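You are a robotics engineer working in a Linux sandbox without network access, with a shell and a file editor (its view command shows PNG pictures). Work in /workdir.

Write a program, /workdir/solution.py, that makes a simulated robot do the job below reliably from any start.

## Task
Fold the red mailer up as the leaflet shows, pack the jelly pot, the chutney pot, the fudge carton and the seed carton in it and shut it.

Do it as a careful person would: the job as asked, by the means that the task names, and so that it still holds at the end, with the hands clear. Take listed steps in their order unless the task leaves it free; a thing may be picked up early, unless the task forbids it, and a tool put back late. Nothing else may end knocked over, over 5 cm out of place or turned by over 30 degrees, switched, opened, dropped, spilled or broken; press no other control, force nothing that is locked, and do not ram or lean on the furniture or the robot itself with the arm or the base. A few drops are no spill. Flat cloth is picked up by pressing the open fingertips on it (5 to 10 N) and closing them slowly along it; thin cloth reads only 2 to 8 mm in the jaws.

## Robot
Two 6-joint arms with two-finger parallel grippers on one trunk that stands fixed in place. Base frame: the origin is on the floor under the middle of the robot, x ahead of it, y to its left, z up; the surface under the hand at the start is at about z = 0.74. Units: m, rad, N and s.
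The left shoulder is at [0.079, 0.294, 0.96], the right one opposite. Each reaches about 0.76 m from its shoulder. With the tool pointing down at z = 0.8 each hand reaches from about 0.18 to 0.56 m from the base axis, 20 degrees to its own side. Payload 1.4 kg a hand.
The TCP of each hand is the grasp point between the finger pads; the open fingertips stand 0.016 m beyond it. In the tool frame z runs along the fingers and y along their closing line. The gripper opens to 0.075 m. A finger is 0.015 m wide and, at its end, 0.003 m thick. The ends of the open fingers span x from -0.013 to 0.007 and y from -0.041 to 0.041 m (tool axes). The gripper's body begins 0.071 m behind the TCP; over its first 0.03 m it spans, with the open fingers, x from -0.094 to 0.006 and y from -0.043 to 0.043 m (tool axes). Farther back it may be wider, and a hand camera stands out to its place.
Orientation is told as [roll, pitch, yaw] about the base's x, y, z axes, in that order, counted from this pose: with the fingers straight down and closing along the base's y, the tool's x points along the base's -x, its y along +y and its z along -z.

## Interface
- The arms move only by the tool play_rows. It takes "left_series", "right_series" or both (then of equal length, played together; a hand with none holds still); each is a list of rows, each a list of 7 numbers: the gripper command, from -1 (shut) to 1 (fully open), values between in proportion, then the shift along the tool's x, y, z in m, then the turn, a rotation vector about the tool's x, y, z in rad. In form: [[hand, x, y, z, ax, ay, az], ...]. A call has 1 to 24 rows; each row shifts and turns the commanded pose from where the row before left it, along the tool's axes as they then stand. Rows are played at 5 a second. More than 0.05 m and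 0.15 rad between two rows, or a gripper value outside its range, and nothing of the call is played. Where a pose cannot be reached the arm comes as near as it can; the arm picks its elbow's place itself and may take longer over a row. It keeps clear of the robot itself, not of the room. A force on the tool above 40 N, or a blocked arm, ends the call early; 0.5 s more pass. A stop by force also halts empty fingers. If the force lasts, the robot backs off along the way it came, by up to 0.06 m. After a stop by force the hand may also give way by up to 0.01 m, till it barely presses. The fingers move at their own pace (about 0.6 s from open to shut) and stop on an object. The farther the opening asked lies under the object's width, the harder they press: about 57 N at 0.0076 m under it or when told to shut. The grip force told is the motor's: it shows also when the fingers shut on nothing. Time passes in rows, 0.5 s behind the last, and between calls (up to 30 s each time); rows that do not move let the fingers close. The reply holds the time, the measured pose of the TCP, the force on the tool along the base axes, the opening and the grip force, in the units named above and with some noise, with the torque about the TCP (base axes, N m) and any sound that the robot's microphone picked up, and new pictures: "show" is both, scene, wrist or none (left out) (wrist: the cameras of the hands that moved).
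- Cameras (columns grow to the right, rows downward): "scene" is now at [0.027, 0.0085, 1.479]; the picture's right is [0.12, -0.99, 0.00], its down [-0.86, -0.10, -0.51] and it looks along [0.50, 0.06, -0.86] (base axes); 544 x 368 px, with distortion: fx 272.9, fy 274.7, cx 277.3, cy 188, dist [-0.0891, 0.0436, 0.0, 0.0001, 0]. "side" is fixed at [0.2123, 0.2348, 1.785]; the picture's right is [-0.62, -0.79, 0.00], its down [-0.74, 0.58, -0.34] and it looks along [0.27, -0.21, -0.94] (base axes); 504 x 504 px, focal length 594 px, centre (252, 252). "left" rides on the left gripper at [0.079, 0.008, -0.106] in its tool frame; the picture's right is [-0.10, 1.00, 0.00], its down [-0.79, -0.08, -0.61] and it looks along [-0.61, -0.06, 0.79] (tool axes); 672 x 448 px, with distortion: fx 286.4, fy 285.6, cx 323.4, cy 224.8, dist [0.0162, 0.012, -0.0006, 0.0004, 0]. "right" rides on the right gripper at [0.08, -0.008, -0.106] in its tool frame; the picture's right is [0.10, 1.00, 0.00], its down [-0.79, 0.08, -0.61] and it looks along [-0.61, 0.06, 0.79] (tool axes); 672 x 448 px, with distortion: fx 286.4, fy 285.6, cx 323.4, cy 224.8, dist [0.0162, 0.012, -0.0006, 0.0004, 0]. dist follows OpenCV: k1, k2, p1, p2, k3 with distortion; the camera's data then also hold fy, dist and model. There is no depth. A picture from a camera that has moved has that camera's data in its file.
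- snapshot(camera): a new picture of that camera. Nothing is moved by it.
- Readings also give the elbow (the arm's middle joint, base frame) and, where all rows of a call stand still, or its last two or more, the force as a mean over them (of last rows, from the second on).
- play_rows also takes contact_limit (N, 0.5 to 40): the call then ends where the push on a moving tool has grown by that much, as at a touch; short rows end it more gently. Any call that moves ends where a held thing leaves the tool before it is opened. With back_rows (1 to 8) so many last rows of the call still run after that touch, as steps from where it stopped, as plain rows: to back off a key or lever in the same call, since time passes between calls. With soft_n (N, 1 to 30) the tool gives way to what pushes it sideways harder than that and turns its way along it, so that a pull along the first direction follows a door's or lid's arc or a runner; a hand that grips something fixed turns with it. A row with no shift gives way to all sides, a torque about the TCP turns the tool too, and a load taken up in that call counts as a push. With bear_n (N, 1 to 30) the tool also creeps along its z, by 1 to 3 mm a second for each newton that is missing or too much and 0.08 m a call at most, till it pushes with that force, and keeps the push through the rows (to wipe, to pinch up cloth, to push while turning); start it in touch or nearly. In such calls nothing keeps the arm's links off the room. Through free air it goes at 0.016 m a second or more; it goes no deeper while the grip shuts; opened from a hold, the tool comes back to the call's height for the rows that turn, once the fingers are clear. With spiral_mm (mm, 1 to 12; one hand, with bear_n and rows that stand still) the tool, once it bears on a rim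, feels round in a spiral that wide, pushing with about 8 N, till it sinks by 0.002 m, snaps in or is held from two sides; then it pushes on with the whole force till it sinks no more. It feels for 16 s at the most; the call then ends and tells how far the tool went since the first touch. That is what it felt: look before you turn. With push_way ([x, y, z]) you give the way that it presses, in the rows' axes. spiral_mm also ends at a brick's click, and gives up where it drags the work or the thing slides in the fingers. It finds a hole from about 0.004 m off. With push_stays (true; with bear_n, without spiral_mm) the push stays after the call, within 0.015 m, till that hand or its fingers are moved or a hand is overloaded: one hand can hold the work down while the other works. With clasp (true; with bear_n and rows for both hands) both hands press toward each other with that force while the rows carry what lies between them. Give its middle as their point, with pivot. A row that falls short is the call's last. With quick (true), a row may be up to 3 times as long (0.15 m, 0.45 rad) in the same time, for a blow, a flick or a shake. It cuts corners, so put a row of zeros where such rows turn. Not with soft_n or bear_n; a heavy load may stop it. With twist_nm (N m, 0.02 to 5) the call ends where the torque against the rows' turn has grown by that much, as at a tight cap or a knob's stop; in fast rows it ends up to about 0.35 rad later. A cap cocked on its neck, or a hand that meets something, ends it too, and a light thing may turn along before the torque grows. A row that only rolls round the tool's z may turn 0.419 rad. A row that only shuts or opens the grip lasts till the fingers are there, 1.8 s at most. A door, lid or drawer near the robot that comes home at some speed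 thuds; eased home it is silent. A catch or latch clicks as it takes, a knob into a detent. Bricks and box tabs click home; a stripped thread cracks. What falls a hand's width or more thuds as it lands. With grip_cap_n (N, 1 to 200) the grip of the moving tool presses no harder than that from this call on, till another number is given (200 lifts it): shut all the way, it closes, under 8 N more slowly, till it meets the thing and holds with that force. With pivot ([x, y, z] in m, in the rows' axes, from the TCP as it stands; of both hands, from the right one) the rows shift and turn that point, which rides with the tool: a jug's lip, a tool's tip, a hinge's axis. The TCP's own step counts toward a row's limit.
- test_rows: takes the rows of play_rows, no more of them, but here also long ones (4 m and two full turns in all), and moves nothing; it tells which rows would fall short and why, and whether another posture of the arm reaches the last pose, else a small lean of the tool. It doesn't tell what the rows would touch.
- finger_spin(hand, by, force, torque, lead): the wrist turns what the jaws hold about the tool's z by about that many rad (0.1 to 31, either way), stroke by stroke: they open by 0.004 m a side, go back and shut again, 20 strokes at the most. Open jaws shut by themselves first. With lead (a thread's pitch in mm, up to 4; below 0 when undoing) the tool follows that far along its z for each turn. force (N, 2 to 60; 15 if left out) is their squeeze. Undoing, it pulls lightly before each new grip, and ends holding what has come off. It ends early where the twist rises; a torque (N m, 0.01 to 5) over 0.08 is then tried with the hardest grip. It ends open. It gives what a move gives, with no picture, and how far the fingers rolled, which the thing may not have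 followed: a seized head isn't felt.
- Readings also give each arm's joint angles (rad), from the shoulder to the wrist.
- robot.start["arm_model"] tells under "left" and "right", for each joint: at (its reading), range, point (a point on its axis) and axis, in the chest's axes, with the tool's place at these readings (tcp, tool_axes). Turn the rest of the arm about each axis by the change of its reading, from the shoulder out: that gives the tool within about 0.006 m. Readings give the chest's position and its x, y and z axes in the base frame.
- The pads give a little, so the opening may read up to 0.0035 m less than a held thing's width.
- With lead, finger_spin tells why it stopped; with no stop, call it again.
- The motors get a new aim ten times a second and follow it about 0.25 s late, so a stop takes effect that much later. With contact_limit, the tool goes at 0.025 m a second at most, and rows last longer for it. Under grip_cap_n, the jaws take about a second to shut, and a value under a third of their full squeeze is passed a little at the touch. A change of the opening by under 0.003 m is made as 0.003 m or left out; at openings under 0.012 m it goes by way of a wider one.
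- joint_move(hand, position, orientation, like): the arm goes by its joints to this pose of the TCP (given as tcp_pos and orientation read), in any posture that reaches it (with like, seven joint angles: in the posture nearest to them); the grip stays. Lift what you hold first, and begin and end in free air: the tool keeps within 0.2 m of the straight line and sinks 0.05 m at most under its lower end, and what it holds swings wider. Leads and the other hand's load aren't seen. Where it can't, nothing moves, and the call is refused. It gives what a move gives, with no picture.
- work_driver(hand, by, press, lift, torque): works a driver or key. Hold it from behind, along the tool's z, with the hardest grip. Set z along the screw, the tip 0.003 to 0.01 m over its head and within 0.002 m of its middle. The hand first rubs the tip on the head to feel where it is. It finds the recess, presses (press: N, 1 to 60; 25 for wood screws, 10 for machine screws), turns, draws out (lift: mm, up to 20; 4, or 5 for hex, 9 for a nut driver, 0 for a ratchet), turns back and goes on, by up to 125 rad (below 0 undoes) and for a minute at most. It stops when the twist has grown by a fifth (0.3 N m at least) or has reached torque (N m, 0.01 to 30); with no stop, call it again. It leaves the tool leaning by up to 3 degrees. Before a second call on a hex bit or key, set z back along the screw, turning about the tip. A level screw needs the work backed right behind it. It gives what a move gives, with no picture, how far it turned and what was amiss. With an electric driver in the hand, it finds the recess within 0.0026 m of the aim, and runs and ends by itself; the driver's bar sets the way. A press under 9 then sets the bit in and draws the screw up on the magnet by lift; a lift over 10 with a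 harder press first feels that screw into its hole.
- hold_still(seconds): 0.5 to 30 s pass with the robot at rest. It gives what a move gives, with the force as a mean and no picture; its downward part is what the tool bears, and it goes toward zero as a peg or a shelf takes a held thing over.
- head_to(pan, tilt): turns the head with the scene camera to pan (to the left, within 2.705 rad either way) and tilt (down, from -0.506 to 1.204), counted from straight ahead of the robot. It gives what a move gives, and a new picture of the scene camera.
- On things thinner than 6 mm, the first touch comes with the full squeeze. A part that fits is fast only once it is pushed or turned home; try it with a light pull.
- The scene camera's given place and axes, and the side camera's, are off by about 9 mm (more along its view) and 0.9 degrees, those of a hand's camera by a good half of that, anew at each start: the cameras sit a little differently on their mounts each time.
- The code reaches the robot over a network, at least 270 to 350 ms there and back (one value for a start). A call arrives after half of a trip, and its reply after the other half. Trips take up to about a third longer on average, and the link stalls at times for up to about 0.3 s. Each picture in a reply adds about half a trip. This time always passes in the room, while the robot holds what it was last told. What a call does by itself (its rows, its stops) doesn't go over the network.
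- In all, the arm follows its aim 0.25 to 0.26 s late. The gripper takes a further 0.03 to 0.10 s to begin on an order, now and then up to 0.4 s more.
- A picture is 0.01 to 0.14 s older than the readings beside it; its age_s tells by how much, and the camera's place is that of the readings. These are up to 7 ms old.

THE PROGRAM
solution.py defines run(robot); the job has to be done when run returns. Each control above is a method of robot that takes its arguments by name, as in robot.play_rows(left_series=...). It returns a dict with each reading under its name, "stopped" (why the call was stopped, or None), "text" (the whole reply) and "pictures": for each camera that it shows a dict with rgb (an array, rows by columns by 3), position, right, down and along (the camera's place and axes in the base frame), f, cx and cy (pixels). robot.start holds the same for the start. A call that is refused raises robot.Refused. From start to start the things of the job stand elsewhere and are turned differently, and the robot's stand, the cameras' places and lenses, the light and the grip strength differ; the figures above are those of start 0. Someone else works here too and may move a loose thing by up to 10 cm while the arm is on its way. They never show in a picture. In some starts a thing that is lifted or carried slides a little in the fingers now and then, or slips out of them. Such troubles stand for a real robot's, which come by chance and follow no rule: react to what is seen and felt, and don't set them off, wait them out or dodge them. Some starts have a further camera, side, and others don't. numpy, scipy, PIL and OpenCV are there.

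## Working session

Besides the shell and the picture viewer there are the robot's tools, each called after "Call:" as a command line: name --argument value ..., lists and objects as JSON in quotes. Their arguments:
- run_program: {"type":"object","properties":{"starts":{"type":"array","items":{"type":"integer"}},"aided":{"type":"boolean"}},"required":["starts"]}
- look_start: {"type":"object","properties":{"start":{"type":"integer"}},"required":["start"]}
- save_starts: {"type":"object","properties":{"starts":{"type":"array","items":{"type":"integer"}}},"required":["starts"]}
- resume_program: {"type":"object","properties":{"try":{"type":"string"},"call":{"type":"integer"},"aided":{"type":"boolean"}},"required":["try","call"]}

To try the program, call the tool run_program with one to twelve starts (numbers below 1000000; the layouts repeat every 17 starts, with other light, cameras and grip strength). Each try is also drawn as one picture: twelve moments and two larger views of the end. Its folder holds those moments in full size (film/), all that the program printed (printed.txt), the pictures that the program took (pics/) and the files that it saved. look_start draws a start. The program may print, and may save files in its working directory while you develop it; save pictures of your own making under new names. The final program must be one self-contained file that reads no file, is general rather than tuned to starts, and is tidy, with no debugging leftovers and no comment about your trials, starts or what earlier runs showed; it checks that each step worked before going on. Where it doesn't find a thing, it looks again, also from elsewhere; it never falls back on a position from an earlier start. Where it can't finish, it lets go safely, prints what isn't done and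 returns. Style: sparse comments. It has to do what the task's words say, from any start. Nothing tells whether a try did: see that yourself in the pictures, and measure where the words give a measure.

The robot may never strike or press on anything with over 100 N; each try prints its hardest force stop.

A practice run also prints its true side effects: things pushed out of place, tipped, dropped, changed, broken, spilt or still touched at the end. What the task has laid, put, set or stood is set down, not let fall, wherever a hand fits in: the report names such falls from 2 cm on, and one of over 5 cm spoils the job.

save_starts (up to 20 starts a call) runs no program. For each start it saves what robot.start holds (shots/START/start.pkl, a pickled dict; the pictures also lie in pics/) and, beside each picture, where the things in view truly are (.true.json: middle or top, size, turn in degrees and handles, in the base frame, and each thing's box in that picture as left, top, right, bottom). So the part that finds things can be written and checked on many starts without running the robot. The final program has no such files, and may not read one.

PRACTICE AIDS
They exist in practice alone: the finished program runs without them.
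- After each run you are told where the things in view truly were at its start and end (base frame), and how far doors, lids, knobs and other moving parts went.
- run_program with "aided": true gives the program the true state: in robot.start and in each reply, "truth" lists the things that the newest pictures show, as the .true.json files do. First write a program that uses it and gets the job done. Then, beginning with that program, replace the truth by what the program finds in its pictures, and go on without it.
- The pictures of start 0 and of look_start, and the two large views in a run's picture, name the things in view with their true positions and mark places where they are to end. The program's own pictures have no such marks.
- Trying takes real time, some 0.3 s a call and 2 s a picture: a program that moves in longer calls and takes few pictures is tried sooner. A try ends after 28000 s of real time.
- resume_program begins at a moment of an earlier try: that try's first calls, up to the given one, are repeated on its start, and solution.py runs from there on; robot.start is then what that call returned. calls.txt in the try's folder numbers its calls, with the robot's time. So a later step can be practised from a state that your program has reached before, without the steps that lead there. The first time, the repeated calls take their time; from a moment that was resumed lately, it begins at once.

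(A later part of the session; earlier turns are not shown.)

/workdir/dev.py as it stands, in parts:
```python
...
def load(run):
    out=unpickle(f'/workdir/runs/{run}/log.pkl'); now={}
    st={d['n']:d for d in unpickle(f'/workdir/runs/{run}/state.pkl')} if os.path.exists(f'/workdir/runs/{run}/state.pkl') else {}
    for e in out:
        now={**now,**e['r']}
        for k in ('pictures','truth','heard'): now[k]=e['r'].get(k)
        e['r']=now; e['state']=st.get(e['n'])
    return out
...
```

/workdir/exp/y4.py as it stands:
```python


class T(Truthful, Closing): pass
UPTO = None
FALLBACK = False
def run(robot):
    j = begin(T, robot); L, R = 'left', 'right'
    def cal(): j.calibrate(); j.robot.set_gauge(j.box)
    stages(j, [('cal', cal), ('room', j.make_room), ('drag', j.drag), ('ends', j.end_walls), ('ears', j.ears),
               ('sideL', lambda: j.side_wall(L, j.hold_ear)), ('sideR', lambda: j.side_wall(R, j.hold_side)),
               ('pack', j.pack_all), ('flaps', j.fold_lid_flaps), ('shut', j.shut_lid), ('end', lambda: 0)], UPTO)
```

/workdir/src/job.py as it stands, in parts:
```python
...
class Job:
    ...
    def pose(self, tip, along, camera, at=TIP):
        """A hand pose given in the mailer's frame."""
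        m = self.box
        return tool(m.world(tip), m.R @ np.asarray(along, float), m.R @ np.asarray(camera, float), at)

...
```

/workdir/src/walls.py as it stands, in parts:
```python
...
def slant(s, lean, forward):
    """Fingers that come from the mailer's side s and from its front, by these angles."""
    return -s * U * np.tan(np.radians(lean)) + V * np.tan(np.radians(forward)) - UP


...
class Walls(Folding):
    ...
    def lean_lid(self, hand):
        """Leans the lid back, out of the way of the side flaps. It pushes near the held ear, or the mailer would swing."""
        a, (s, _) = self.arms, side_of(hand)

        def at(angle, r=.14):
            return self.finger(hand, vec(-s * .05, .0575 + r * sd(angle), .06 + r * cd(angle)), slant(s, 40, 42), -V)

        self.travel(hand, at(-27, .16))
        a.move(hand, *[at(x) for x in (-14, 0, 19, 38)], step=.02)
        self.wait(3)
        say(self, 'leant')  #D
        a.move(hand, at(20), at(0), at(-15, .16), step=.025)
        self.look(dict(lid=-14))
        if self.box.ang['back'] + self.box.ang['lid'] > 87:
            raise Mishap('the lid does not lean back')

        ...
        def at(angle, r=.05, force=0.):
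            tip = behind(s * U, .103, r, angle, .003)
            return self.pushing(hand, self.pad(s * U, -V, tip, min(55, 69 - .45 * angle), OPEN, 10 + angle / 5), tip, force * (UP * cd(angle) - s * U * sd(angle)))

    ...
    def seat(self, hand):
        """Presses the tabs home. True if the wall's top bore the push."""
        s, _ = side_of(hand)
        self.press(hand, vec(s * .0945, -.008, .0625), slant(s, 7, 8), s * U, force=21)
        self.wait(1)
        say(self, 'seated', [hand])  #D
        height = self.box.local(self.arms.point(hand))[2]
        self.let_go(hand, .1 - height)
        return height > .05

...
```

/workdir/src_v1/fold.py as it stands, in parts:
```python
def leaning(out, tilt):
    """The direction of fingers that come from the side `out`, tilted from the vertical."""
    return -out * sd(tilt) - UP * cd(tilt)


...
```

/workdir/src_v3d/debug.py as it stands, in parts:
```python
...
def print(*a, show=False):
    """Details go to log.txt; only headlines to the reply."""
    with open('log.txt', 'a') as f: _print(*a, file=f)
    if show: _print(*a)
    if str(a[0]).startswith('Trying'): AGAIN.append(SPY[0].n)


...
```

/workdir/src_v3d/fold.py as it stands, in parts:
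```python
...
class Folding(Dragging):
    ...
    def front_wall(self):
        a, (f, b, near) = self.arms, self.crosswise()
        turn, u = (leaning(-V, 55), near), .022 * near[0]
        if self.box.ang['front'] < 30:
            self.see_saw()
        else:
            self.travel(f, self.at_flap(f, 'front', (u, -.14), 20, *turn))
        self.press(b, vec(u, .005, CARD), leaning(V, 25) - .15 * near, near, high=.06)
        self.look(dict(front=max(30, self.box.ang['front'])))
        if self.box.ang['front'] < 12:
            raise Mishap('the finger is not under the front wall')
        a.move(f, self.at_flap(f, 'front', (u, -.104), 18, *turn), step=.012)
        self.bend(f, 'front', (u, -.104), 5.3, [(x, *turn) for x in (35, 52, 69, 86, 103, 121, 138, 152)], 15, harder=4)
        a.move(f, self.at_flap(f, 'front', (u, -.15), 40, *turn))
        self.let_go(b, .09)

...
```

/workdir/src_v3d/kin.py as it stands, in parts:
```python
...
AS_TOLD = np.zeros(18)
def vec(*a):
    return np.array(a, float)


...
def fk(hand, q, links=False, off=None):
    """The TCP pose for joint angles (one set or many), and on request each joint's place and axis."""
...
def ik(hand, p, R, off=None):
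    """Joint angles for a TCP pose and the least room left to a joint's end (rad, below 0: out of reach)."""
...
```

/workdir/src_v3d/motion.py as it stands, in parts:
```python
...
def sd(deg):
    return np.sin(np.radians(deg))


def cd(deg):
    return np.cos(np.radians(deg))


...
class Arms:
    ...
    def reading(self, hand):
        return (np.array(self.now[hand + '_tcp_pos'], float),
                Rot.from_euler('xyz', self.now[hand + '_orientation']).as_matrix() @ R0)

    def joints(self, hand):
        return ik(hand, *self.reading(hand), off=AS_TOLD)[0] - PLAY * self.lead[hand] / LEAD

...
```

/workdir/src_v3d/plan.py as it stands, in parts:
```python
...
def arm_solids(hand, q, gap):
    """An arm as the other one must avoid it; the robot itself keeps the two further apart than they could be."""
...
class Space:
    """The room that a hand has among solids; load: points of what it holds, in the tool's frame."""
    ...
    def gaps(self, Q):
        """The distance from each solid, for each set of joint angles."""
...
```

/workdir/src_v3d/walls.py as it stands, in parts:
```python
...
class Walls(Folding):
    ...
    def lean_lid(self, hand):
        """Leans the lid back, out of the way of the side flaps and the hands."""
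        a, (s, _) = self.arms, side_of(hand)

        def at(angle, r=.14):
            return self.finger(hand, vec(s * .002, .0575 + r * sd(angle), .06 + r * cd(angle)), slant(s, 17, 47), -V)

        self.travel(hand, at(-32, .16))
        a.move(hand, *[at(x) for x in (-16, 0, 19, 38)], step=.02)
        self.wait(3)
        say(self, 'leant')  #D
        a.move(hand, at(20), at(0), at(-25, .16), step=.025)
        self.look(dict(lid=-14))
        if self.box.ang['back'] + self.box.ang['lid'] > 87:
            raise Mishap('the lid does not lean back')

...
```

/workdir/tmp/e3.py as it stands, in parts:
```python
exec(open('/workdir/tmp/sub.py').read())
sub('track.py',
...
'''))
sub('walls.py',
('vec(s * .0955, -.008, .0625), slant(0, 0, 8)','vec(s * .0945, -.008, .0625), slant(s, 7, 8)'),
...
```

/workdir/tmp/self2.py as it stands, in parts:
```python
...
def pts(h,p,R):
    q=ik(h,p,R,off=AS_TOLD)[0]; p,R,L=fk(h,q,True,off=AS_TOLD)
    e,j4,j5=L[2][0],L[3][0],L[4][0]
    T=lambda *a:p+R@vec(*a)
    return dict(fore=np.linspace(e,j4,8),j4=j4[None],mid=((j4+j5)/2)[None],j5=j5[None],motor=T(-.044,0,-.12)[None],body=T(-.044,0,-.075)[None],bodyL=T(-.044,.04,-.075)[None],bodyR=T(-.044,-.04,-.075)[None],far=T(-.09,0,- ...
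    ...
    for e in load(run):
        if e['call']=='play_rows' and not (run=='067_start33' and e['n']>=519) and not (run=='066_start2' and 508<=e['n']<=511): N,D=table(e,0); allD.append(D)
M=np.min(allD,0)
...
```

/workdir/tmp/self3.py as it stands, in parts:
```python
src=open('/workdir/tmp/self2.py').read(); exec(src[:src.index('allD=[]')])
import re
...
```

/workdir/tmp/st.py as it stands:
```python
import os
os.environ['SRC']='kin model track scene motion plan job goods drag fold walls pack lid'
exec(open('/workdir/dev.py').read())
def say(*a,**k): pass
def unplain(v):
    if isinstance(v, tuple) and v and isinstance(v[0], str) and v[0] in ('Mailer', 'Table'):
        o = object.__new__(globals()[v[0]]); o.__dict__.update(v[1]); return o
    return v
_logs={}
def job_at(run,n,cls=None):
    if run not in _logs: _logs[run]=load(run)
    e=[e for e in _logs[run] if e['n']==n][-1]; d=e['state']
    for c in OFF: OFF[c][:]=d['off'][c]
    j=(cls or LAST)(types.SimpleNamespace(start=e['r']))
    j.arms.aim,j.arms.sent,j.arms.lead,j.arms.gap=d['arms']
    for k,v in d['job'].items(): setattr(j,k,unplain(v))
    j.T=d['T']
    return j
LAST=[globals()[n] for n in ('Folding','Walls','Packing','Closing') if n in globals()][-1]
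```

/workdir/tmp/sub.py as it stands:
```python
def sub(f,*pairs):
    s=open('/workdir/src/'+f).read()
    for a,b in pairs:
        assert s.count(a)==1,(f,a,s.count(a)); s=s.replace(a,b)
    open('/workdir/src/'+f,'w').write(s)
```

```bash
cd /workdir && cat > tmp/t.py <<'EOF'
src=open('/workdir/tmp/self2.py').read(); exec(src[:src.index('allD=[]')])
M=np.load('/workdir/tmp/M.npy')
j=job_at('067_start33',421); a=j.arms; Pr=pts('right',*a.reading('right')); s=-1; N=list(Pr)
for lean,fw,c,r,u in ((17,47,0,.14,0),(40,42,0,.14,.05),(45,38,0,.145,.05),(45,38,.5,.145,.05),(45,38,1,.145,.05),(45,38,.5,.145,.04)):
    out=[]
    for ang,rr in ((-24,.16),(-12,r),(0,r),(19,r),(38,r)):
        p=j.pose(vec(u,.0575+rr*sd(ang),.06+rr*cd(ang)),slant(s,lean,fw),-V+s*U*c)
        q,ro=ik('left',*p); P=pts('left',*fk('left',q,off=AS_TOLD))
        D=np.array([[np.linalg.norm(P[i][:,None]-Pr[k],axis=2).min() for k in N] for i in N])*1e3; E=D-M; E[[10,12]]=99
        i,k=np.unravel_index(E.argmin(),D.shape)
        out.append(f"{N[i]}-{N[k]} {D[i,k]:.0f}({E[i,k]:.0f}) g{Space('left',0,arm_solids('right',a.joints('right'),.002)).gaps(q[None]).min()*1e3:.0f} r{ro:.2f}")
    print(lean,fw,c,r,u,out)
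EOF
python3 tmp/t.py
```

```text
17 47 0 0.14 0 ['cam-mid 119(-3) g42 r1.14', 'cam-j5 104(-10) g36 r1.21', 'cam-j5 106(-8) g31 r1.24', 'cam-motor 117(-4) g33 r1.08', 'cam-far 98(-3) g21 r0.92']
40 42 0 0.14 0.05 ['cam-mid 101(-21) g14 r1.11', 'cam-mid 97(-25) g9 r1.15', 'cam-j5 98(-16) g14 r1.18', 'cam-motor 113(-8) g26 r1.04', 'cam-far 86(-15) g20 r0.85']
45 38 0 0.145 0.05 ['cam-mid 114(-8) g15 r1.11', 'cam-mid 113(-8) g12 r1.14', 'cam-j5 116(2) g33 r1.17', 'cam-motor 131(11) g47 r0.97', 'cam-far 103(3) g37 r0.75']
45 38 0.5 0.145 0.05 ['near-j5 133(2) g14 r1.18', 'near-motor 146(8) g12 r1.29', 'cam-j5 130(16) g34 r1.15', 'cam-motor 141(20) g61 r0.92', 'cam-far 120(20) g44 r0.70']
45 38 1 0.145 0.05 ['bodyR-fore 141(-4) g13 r1.20', 'near-motor 147(8) g12 r1.28', 'near-motor 162(23) g33 r1.14', 'cam-bodyL 135(41) g59 r0.92', 'cam-bodyL 139(44) g66 r0.71']
45 38 0.5 0.145 0.04 ['near-j5 140(9) g17 r1.16', 'near-motor 153(14) g15 r1.29', 'cam-j5 139(24) g36 r1.17', 'cam-motor 149(28) g63 r0.95', 'cam-bodyL 122(28) g54 r0.73']
```

```bash
cd /workdir && cat > tmp/e4.py <<'EOF'
exec(open('/workdir/tmp/sub.py').read())
sub('walls.py',('slant(s, 7, 8)','slant(s, 10, 8)'),
('''        def at(angle, r=.14):''','''        def at(angle, r=.145):'''),
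('slant(s, 40, 42), -V)','slant(s, 45, 38), s * U / 2 - V)'),
('at(-27, .16)','at(-25, .16)'),('(-14, 0, 19, 38)','(-12, 0, 19, 38)'))
EOF
python3 tmp/e4.py; for s in 28 31 30 24; do echo "=== $s"; grep -B7 -A5 "^Trying" runs/067_start$s/log.txt | head -14 | sed 's/  */ /g' | cut -c1-200; done
```

```text
=== 28
#600 at good [-0.696 0.514 1.555] l[-476 53 12] F[ 0.1 0.2 -0.3] g72 | M[0 1 1] y0 t0 | 
#601 gripped l[-476 52 9] F[ 0.4 -0.5 2. ] g43 | M[0 1 1] y0 t0 | 
 look#603 d[0 -1] y-0.3 sh0.70 0s 
#607 down -1 l[-43 -25 10] F[ 0. 0.8 -2.4] g43 | M[0 1 1] y0 t0 | 
chutney pot packed 130 [-0.042 -0.023] [-0.043 -0.026 0.019]
fudge carton miss 0.04019195 [ 0.005 -0.005 0. ] 0 319 28
fudge carton miss 1.0448186 [0.02 0.02 0. ] -4 319 28
Trying again: the fudge carton is no longer where it was
 at <lambda>:1875 pack:1865 carry:1226 take:1178
 look#624 d[0 -1] y-0.4 sh0.79 0s 
fudge carton miss 0.04358673 [ 0.008 -0.009 0. ] 4 315 28
fudge carton miss 0.06606114 [-0.001 0.002 0. ] 0 319 28
#635 at good [ 2.261 -1.554 2.702] r[ 569 -101 8] F[ 2.7 2.7 -8.3] g62 | M[0 1 1] y0 t0 | 
=== 31
#417 leant l[ 0 137 170] F[ 0.8 2.6 -1.7] g0 r[100 21 28] F[ 0.2 0.9 -10.5] g2 | M[0 3 1] y0 t0 | lid=-38
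 look#421 d[-0 -3] y-0.6 sh0.67 0s 
#425 tipped l[-244 -1 11] F[-0.7 -0.1 0.4] g0 r[105 18 36] F[-0.5 1.9 -1.7] g2 | M[ 3 -6 13] y2 t5 | back=89 lid=-19 outerR=3
#427 down l[-205 1 11] F[ 0. -0. 0.1] g0 r[103 20 28] F[ 0. 1.3 -10.8] g2 | M[ 6 -2 2] y2 t0 | back=92 bearR=92 outerR=1 outerL=9 topL=5 innerL=4
 look#430 d[-2 -2] y0.1 sh0.64 0s bearR=92-7 
 look#434 d[-3 -1] y-0.5 sh0.52 0s outerL=84-29 bearR=95-12 WRONG
#434 upright l[-123 9 90] F[ 0.6 0. -0.3] g39 | M[3 1 2] y0 t0 | bearR=95 outerL=84 topL=7 innerL=6
Trying again: the side flap has not come up
 at roll:1817
 look#442 d[-1 1] y-0.1 sh0.75 0s 
 look#446 d[-1 2] y-0.5 sh0.67 0s 
#450 pinch r[99 28 36] F[ 0.3 -0.4 0.4] g2 | M[-2 -3 2] y0 t0 | back=79 bearR=90 outerL=43 topL=1 innerL=1
#451 ear held r[98 21 28] F[ 0.5 -0.3 -9.7] g2 | M[-2 1 2] y-1 t0 | back=88
=== 30
jelly pot packed 55 [-0.041 0.027] [-0.042 0.025 0.019]
chutney pot miss 0.09178138 [-0.001 -0.001 0. ] 0 23.83874018317186 22
chutney pot miss 0.09873378 [ 0.001 -0.001 0. ] 0 23.83874018317186 22
#582 at good [ 1.009 -0.8 -1.724] l[-450 6 9] F[-0.1 -0.3 0.6] g72 | M[ 0 -3 1] y-0 t0 | 
#583 gripped l[-450 5 8] F[-0.1 -0.6 1.5] g43 | M[ 0 -3 1] y-0 t0 | 
 look#585 d[0 2] y0.3 sh0.81 0s 
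 >>#586 ['stopped in row 1 (left hand): the held thing left the tool; the commanded pose is now the measured one']
Trying again: stopped in row 1 (left hand): the held thing left the tool
 at <lambda>:1875 pack:1865 carry:1228 set_down:1203 travel:989 move:780 play:762
 look#593 d[0 2] y0.3 sh0.80 0s 
chutney pot miss 0.09338641 [ 0. -0.001 0. ] 0 23.21863100933792 22
chutney pot miss 0.09700626 [0. 0.001 0. ] 0 23.21863100933792 22
#602 at good [1.34 1.884 1.47 ] l[-452 8 12] F[ 0.1 -0.2 0.1] g72 | M[ 0 -2 1] y-0 t0 | 
=== 24
#173 under l[ 3 229 30] F[-0.2 -1.1 -0.8] g70 | M[-1 0 1] y-0 t0 | lid=9
#175 raised l[ -1 35 206] F[-0.1 -0.3 0.8] g70 | M[-1 0 1] y-0 t0 | back=71 lid=23 tuck=3
 look#180 d[1 -1] y0.3 sh0.57 1s 
#184 tipped l[ -1 200 45] F[0.3 0.4 0.1] g0 r[ -22 -149 12] F[-0.1 -0.3 0.1] g0 | M[-1 12 35] y-0 t34 | back=34 lid=9
 look#189 d[1 -2] y-0.1 sh0.35 6s front=0+28 WRONG
 look#193 d[1 0] y0.4 sh0.31 5s front=0+27 WRONG
 >>#197 ['stopped in row 13 (left hand): the force on the tool passed its limit at 40 N (the readings are from after the stop); the commanded pose is now the me']
Trying again: stopped in row 13 (left hand): the force on the tool passed its limit at 40 N (the readings are from after the stop)
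 at front_wall:1509 press:1404 move:780 play:762
 look#205 d[2 -1] y0.5 sh0.63 1s 
#209 tipped l[ 0 201 47] F[0.3 0. 0.2] g0 r[ -24 -149 12] F[ 0.2 -1.1 1.3] g0 | M[-2 10 32] y-0 t31 | front=10 back=31 tuck=1
 look#214 d[1 -2] y0.4 sh0.54 1s fearL=0-13 
 look#218 d[1 -1] y0.3 sh0.59 1s fearL=0-12 
--
```

```bash
cd /workdir && ./lg 067_start17 shut; ./lg 067_start28 shut | head -16; ./lg 067_start30 pack flaps
```

```text
== shut@733
 look#740 d[2 1] y1.1 sh0.69 0s topL=92-6 innerL=87+7 
#745 fork -9 99 [26 27 174] r[21 53 177] F[0.6 -0.1 -1.4] g52 | M[-2 -1 1] y-1 t0 | back=91 lid=-4 tuck=95
#746 fork -9 112 [26 25 162] r[22 51 164] F[0.4 0.3 -3 ] g52 | M[-2 -1 1] y-1 t0 | lid=-2 tuck=113
#747 fork 1 113 [26 24 161] r[22 42 163] F[-0.1 0.5 -4.2] g35 | M[-2 -1 1] y-1 t0 | 
#748 fork 6 117 [27 17 155] r[23 35 157] F[0 1.6 -6.5] g35 | M[-2 -1 1] y-1 t0 | lid=5 tuck=116
#749 fork 15 116 [26 2 147] r[22 19 150] F[0.1 0.9 -6.1] g36 | M[-2 -1 1] y-1 t0 | lid=14
#750 fork 25 115 [26 -12 138] r[22 6 141] F[-1.7 1.1 -8.7] g36 | M[-2 -1 1] y-1 t0 | lid=23
#750 fork 25 115 [26 -12 138] r[22 6 141] F[-1.7 1.1 -8.7] g36 | M[-2 -1 1] y-1 t0 | 
#750 fork 25 115 [26 -12 138] r[22 6 141] F[-1.7 1.1 -8.7] g36 | M[-2 -1 1] y-1 t0 | 
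#751 fork 35 113 [26 -25 126] r[22 -8 132] F[0.2 0.2 -4 ] g36 | M[-2 -1 1] y-1 t0 | lid=32
#752 fork 44 112 [26 -35 112] r[22 -19 121] F[-1.4 2.1 -6 ] g36 | M[-2 -1 1] y-1 t0 | lid=41
#753 fork 54 112 [27 -42 96] r[22 -28 107] F[-1.3 2.7 -5.5] g36 | M[-2 -1 1] y-1 t0 | lid=51
#754 fork 65 115 [27 -46 75] r[23 -33 89] F[2.8 -2.7 1.6] g36 | M[-1 3 1] | lid=64 tuck=114
#755 fork 73 116 [28 -46 60] r[23 -36 75] F[1.6 -0.8 -0.2] g36 | M[-1 3 1] | lid=73
#756 fork 73 115 [27 -47 60] r[23 -37 75] F[1.1 0.2 -0.9] g36 | M[-1 3 1] | 
#756 fork 73 115 [27 -47 60] r[23 -37 75] F[1.1 0.2 -0.9] g36 | M[-1 3 1] | 
 >>#757 ['stopped in row 13 (right hand): the held thing left the tool; the commanded pose is now the measured one']
#758 over l[-49 -8 85] F[0.6 -1 -4 ] g0 r[21 -37 76] F[-0.2 0.3 -0.4] g35 | M[-2 5 1] | tuck=111
#759 out l[-56 -20 78] F[2 0.3 -4 ] g0 r[69 -85 121] F[-0.5 0.7 -0.4] g40 | M[-2 4 1] y1 t0 | front=89 lid=81 tuck=97
#760 press 4 l[-58 -23 64] F[0.6 -0.3 -3.1] g0 | M[-2 4 1] y1 t0 | lid=90 tuck=90
#761 press 5 l[-58 -23 62] F[4.2 1.7 -9.6] g0 | M[-2 4 1] y1 t0 | 
#762 press 10 l[-58 -23 61] F[4.5 1.8 -14.9] g0 | M[-2 4 1] y1 t0 | 
 look#768 d[2 1] y-0.3 sh0.62 2s topL=92-6 innerL=87+7 
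== end@771
cal@1 room@58 drag@134 ends@158 ears@278 sideL@422 sideR@488 pack@542 flaps@644 shut@733 end@771 | again [] wrong [] t 1356 real 1686 front=89 back=91 lid=91 tuck=88 fearR=90 bearR=90 outerR=90 topR=88 innerR=9
== shut@756
 look#763 d[1 1] y-0.2 sh0.66 0s 
#766 fork -7 103 [26 22 170] r[21 49 172] F[0.2 0.6 -1.4] g52 |  back=91 lid=-3 tuck=105
#767 fork -7 112 [26 21 161] r[22 47 163] F[-0.2 1 -3.6] g52 |  lid=-1 tuck=115
#768 fork 2 113 [26 22 160] r[22 40 162] F[0.1 0.3 -2.9] g36 |  tuck=118
#769 fork 3 123 [27 21 152] r[23 38 154] F[0.5 0.5 -3.3] g35 |  lid=1 tuck=126
#770 fork 13 125 [27 6 142] r[23 24 145] F[0.9 -0.5 -2.4] g36 |  lid=10 tuck=130
#771 fork 25 123 [26 -9 133] r[22 8 137] F[-0.5 -0.5 -4.2] g36 |  lid=21 tuck=128
#771 fork 25 123 [26 -9 133] r[22 8 137] F[-0.5 -0.5 -4.2] g36 |  
#771 fork 25 123 [26 -9 133] r[22 8 137] F[-0.5 -0.5 -4.2] g36 |  
#772 fork 35 120 [27 -22 122] r[23 -5 129] F[-0.7 -0.1 -3.5] g36 | M[0 -2 1] y-1 t0 | lid=31
#773 fork 44 119 [26 -31 109] r[22 -16 118] F[-1.6 1.7 -5.5] g36 | M[0 -2 1] y-1 t0 | lid=40
#774 fork 53 119 [27 -38 94] r[23 -24 105] F[-3.4 4.4 -8.4] g36 | M[0 -2 1] y-1 t0 | lid=49
#775 fork 64 116 [27 -45 76] r[23 -33 90] F[-5.2 8.3 -10.8] g36 | M[0 -2 1] y-1 t0 | lid=61 tuck=125
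#776 fork 75 115 [28 -46 57] r[24 -37 72] F[-2.1 4.6 -5.3] g36 | M[0 -2 1] y-1 t0 | lid=74 tuck=124
#777 fork 75 114 [28 -47 57] r[24 -37 72] F[-2.5 5.3 -6.2] g36 | M[0 -2 1] y-1 t0 | 
== pack@524
 look#533 d[0 0] y-0.3 sh0.61 0s 
 look#536 d[-1 2] y-0.2 sh0.64 0s 
#541 pinch r[2 -63 30] F[-0.1 0.1 0.8] g2 | M[1 -3 2] | front=90 topL=87
#542 turned r[0 -61 31] F[-0.1 -0 0.9] g2 | M[-2 -2 2] | 
 look#547 d[0 2] y0.2 sh0.80 0s 
jelly pot miss 0.14240757 [-0.001 -0.001 0 ] 0 40.77624304637556 35
jelly pot miss 0.1697549 [0.004 0.001 0 ] 0 40.77624304637556 35
#558 at good [-0.381 -0.409 0.179] l[-535 -67 11] F[-0.9 1.2 -2 ] g72 | M[0 -2 1] | 
#559 gripped l[-534 -67 9] F[-0.3 0.2 0.1] g43 | M[0 -2 1] | 
 look#561 d[0 3] y0.2 sh0.81 0s 
#566 down 2 l[-43 35 14] F[0.1 0.5 -1.5] g43 | M[0 -3 1] | 
jelly pot packed 55 [-0.041 0.027] [-0.042 0.025 0.019]
chutney pot miss 0.09178138 [-0.001 -0.001 0 ] 0 23.83874018317186 22
chutney pot miss 0.09873378 [0.001 -0.001 0 ] 0 23.83874018317186 22
#582 at good [1.009 -0.8 -1.724] l[-450 6 9] F[-0.1 -0.3 0.6] g72 | M[0 -3 1] | 
#583 gripped l[-450 5 8] F[-0.1 -0.6 1.5] g43 | M[0 -3 1] | 
 look#585 d[0 2] y0.3 sh0.81 0s 
 >>#586 ['stopped in row 1 (left hand): the held thing left the tool; the commanded pose is now the measured one']
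Trying again: stopped in row 1 (left hand): the held thing left the tool
 at <lambda>:1875 pack:1865 carry:1228 set_down:1203 travel:989 move:780 play:762
 look#593 d[0 2] y0.3 sh0.80 0s 
chutney pot miss 0.09338641 [0 -0.001 0 ] 0 23.21863100933792 22
chutney pot miss 0.09700626 [0 0.001 0 ] 0 23.21863100933792 22
#602 at good [1.34 1.884 1.47 ] l[-452 8 12] F[0.1 -0.2 0.1] g72 | M[0 -2 1] | 
#603 gripped l[-450 8 10] F[0.2 -0.4 0.9] g43 | M[0 -2 1] | 
 look#605 d[0 3] y0.2 sh0.81 0s 
#608 down 1 l[-46 -20 12] F[0 -0.1 -0.4] g43 | M[0 -3 1] | 
chutney pot packed 136 [-0.044 -0.026] [-0.046 -0.026 0.019]
fudge carton miss 0.07891345 [0.001 -0.001 0 ] 2 231 28
fudge carton miss 0.086912274 [0 0 0] 0 233 28
#623 at good [2.639 -0.671 4.186] r[524 35 9] F[0.6 -0.2 -1.6] g62 | M[0 -3 1] | 
#624 gripped r[524 34 9] F[0.7 -0.1 -2 ] g34 | M[0 -3 1] | 
 look#626 d[0 3] y0.3 sh0.82 0s 
#631 down 6 r[53 3 12] F[-0.6 1.5 -2.9] g34 | M[0 -3 1] | 
fudge carton packed 308 [0.054 0.001] [0.054 -0.001 0.013]
seed carton miss 0.16643718 [0.003 -0.001 0 ] 2 324 28
seed carton miss 0.18391672 [0 0.001 0 ] 2 326 28
#646 at good [-0.127 -0.532 2.14 ] r[473 -52 6] F[0.3 0.3 -1.2] g66 | M[0 -3 1] | 
#647 gripped r[472 -53 5] F[0 -0.3 0.5] g38 | M[0 -3 1] | 
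 look#649 d[0 3] y0.2 sh0.87 0s 
#652 down 3 r[4 5 8] F[-0.2 0.2 -0.6] g38 | M[0 -3 1] | 
seed carton packed 338 [0.004 0.001] [0.003 0.002 0.012]
== flaps@658
```

```bash
cd /workdir && ./lg 067_start24 ends ears | head -60; python3 tmp/looks.py 067_start24 189 193 214
```

```text
== ends@149
 look#153 d[1 -2] y-0.1 sh0.66 0s 
#156 press r[-1 -27 0] F[-0.1 0.3 -16.6] g0 | M[-1 2 1] | 
 look#159 d[1 -2] y-0.1 sh0.51 0s 
#164 push l[-1 247 8] F[0.2 -7.5 -3.1] g71 | M[-1 2 1] | 
#165 up l[-1 214 100] F[0.3 -4.6 -3.6] g71 | M[-1 2 1] | back=13 lid=24 tuck=5
 look#170 d[1 0] y0.2 sh0.58 0s 
#170 prised l[-2 238 116] F[0.2 0.5 -0.9] g70 |  back=-0 lid=7 tuck=1
#173 under l[3 229 30] F[-0.2 -1.1 -0.8] g70 |  lid=9
#175 raised l[-1 35 206] F[-0.1 -0.3 0.8] g70 |  back=71 lid=23 tuck=3
 look#180 d[1 -1] y0.3 sh0.57 1s 
#184 tipped l[-1 200 45] F[0.3 0.4 0.1] g0 r[-22 -149 12] F[-0.1 -0.3 0.1] g0 | M[-1 12 35] y-0 t34 | back=34 lid=9
 look#189 d[1 -2] y-0.1 sh0.35 6s front=0+28 WRONG
 look#193 d[1 0] y0.4 sh0.31 5s front=0+27 WRONG
 >>#197 ['stopped in row 13 (left hand): the force on the tool passed its limit at 40 N (the readings are from after the stop); the commanded pose is now the me']
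Trying again: stopped in row 13 (left hand): the force on the tool passed its limit at 40 N (the readings are from after the stop)
 at front_wall:1509 press:1404 move:780 play:762
 look#205 d[2 -1] y0.5 sh0.63 1s 
#209 tipped l[0 201 47] F[0.3 0 0.2] g0 r[-24 -149 12] F[0.2 -1.1 1.3] g0 | M[-2 10 32] y-0 t31 | front=10 back=31 tuck=1
 look#214 d[1 -2] y0.4 sh0.54 1s fearL=0-13 
 look#218 d[1 -1] y0.3 sh0.59 1s fearL=0-12 
#222 press l[-24 8 2] F[0 -0.2 -17.1] g0 |  front=28
 look#225 d[2 -1] y0.5 sh0.59 0s front=28-8 fearL=0-12 
#227 front 35 [-22 -99 23] r[-22 -100 21] F[0.4 2.4 3.5] g0 | M[-1 1 1] y-1 t0 | front=30
#228 front 52 [-22 -91 34] r[-23 -90 34] F[0.3 4.1 3.6] g0 | M[-1 1 1] y-1 t0 | front=46
#229 front 69 [-22 -80 42] r[-23 -80 41] F[-0.2 4.6 2.4] g0 | M[-1 1 1] y-1 t0 | front=61
#230 front 86 [-22 -67 46] r[-23 -67 45] F[0.1 4.7 1.3] g0 | M[-1 1 1] y-1 t0 | front=78
#231 front 103 [-22 -54 46] r[-24 -54 44] F[0.1 4.2 0.2] g0 | M[-1 1 1] y-1 t0 | front=96
#232 front 121 [-22 -40 43] r[-21 -40 42] F[0.1 3.6 -0.6] g0 | M[-1 1 1] y-1 t0 | front=114
#233 front 138 [-22 -29 35] r[-21 -30 36] F[0 3.5 -2.3] g0 | M[-1 1 1] y-1 t0 | front=130
#234 front 152 [-22 -22 27] r[-21 -26 31] F[0.5 6 -5.3] g0 | M[-1 1 1] y-1 t0 | front=138 fearR=-5 fearL=-5
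#235 front 152 [-22 -22 27] r[-21 -24 28] F[0.4 8.1 -9.1] g0 | M[-1 1 1] y-1 t0 | front=142 fearR=-14 fearL=-14
#236 front 152 [-22 -22 27] r[-21 -24 27] F[0.2 8.3 -9.2] g0 | M[-1 1 1] y-1 t0 | front=143 fearR=-18 fearL=-18
#237 held r[-21 -22 26] F[0.1 7.2 -8.5] g0 | M[-1 1 1] y-1 t0 | front=146 fearR=-26 fearL=-26
 look#243 d[1 -1] y0.4 sh0.73 1s fearR=-11+23 fearL=-11-7 WRONG
 look#250 d[2 2] y0.5 sh0.67 1s fearR=-11+23 WRONG
 look#254 d[1 -1] y0.5 sh0.65 1s fearR=-11+23 WRONG
#258 press r[-3 7 2] F[0.2 0.6 -14 ] g0 |  front=87 fearR=-11 fearL=-11
 look#261 d[2 -0] y0.5 sh0.56 0s fearR=-11+23 fearL=-11-6 WRONG
#262 under l[3 101 93] F[0.1 -2.1 -0.8] g0 | M[-2 0 1] | back=61 lid=15
#263 back 78 [0 83 88] l[1 82 90] F[0.2 -2.7 0.1] g0 | M[-2 0 1] | back=72
#264 back 92 [0 61 92] l[-1 61 87] F[-0.4 -1.7 -0.3] g0 | M[-2 0 1] | back=86
#265 back 104 [0 42 90] l[1 43 90] F[-0.1 -3 -1.6] g0 | M[-2 0 1] | back=97 tuck=-0
#266 back 104 [0 42 90] l[1 43 91] F[-0.2 -3.1 -1.4] g0 | M[-2 0 1] | 
#267 held l[1 43 91] F[-0.2 -3.1 -1.4] g0 | M[-2 0 1] | 
 look#273 d[2 -1] y0.5 sh0.73 0s fearR=-11+23 WRONG
 look#278 d[2 -2] y0.5 sh0.69 0s fearR=-11+23 WRONG
#280 block l[3 153 60] F[-0 -0.6 -0.3] g0 r[-25 -67 1] F[0.6 0.6 -5.7] g0 | M[-2 2 1] | back=50 lid=10
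#281 back 55 [0 96 46] l[1 95 48] F[0.5 -1.2 -0.4] g0 | M[-1 -5 1] | 
#282 back 72 [0 82 55] l[0 78 57] F[-0.3 -0.9 -0.2] g0 | M[-1 -6 3] y-1 t1 | back=65
#283 back 89 [0 65 59] l[0 62 61] F[0.3 -2.2 -0.5] g0 | M[-1 -6 3] y-1 t1 | back=82
#284 back 106 [0 48 59] l[0 49 59] F[0 -2.6 -1.9] g0 | M[-1 -6 1] y-1 t0 | back=96
#285 back 126 [0 29 51] l[-1 29 53] F[0.1 -2.1 -4 ] g0 | M[-1 -6 1] y-1 t0 | back=118
#286 back 148 [0 12 36] l[-1 14 42] F[0.2 -1.4 -6.1] g0 | M[-1 -6 1] y-1 t0 | back=136 bearR=-2 bearL=-2
#287 back 148 [0 12 36] l[-1 13 41] F[0.4 -1.6 -6.9] g0 | M[-1 -6 1] y-1 t0 | back=138 bearR=-4 bearL=-4
#288 held l[-1 12 40] F[0.3 -1.5 -6.5] g0 | M[-1 -6 1] y-1 t0 | back=139 bearR=-7 bearL=-7
 look#293 d[0 -2] y0.3 sh0.66 0s fearR=-11+23 fearL=-11-6 WRONG
== ears@294
```

View /workdir/tmp/a.png

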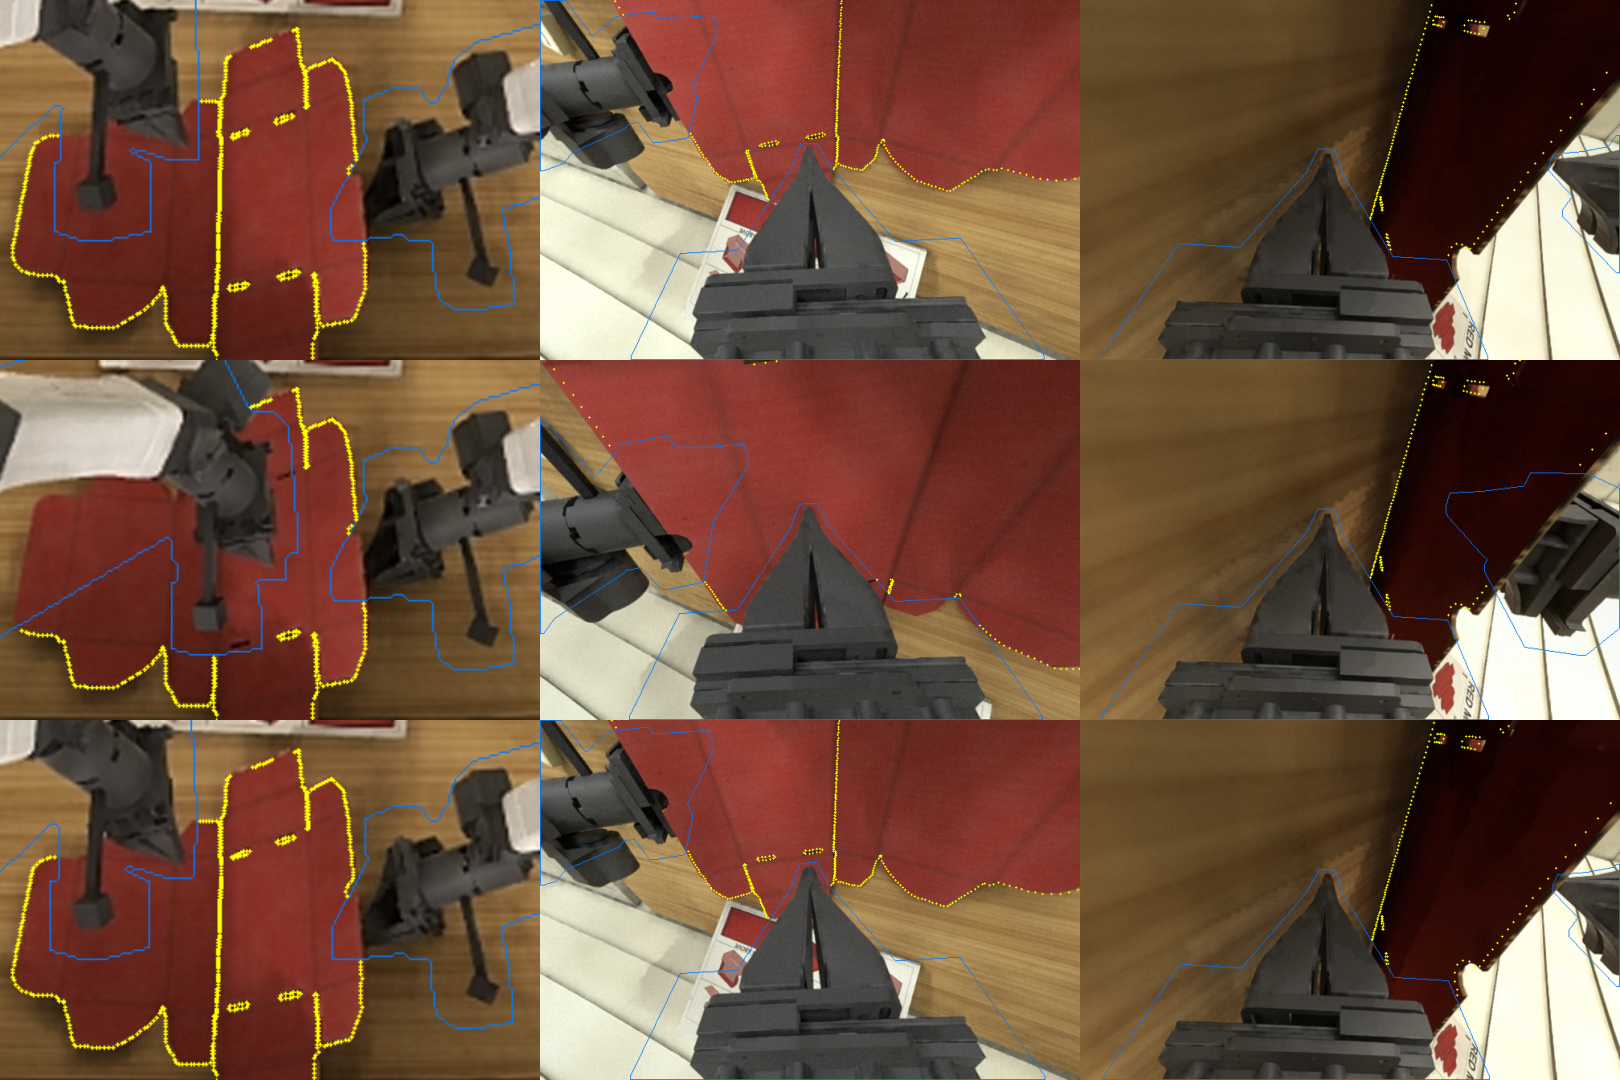

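```bash
cd /workdir && python3 - <<'EOF'
exec(open('/workdir/tmp/sub.py').read())
sub('fold.py',("leaning(V, 25) - .15 * near, near, high=.06)","leaning(V, 25) - .15 * near, near, 15, .06)"))
EOF
./mk2.sh exp/y4.py && python3 tmp/undef.py
```

```text
unused globals ['os', 'run']
unused methods ['side_walls']
unknown self attrs []
```

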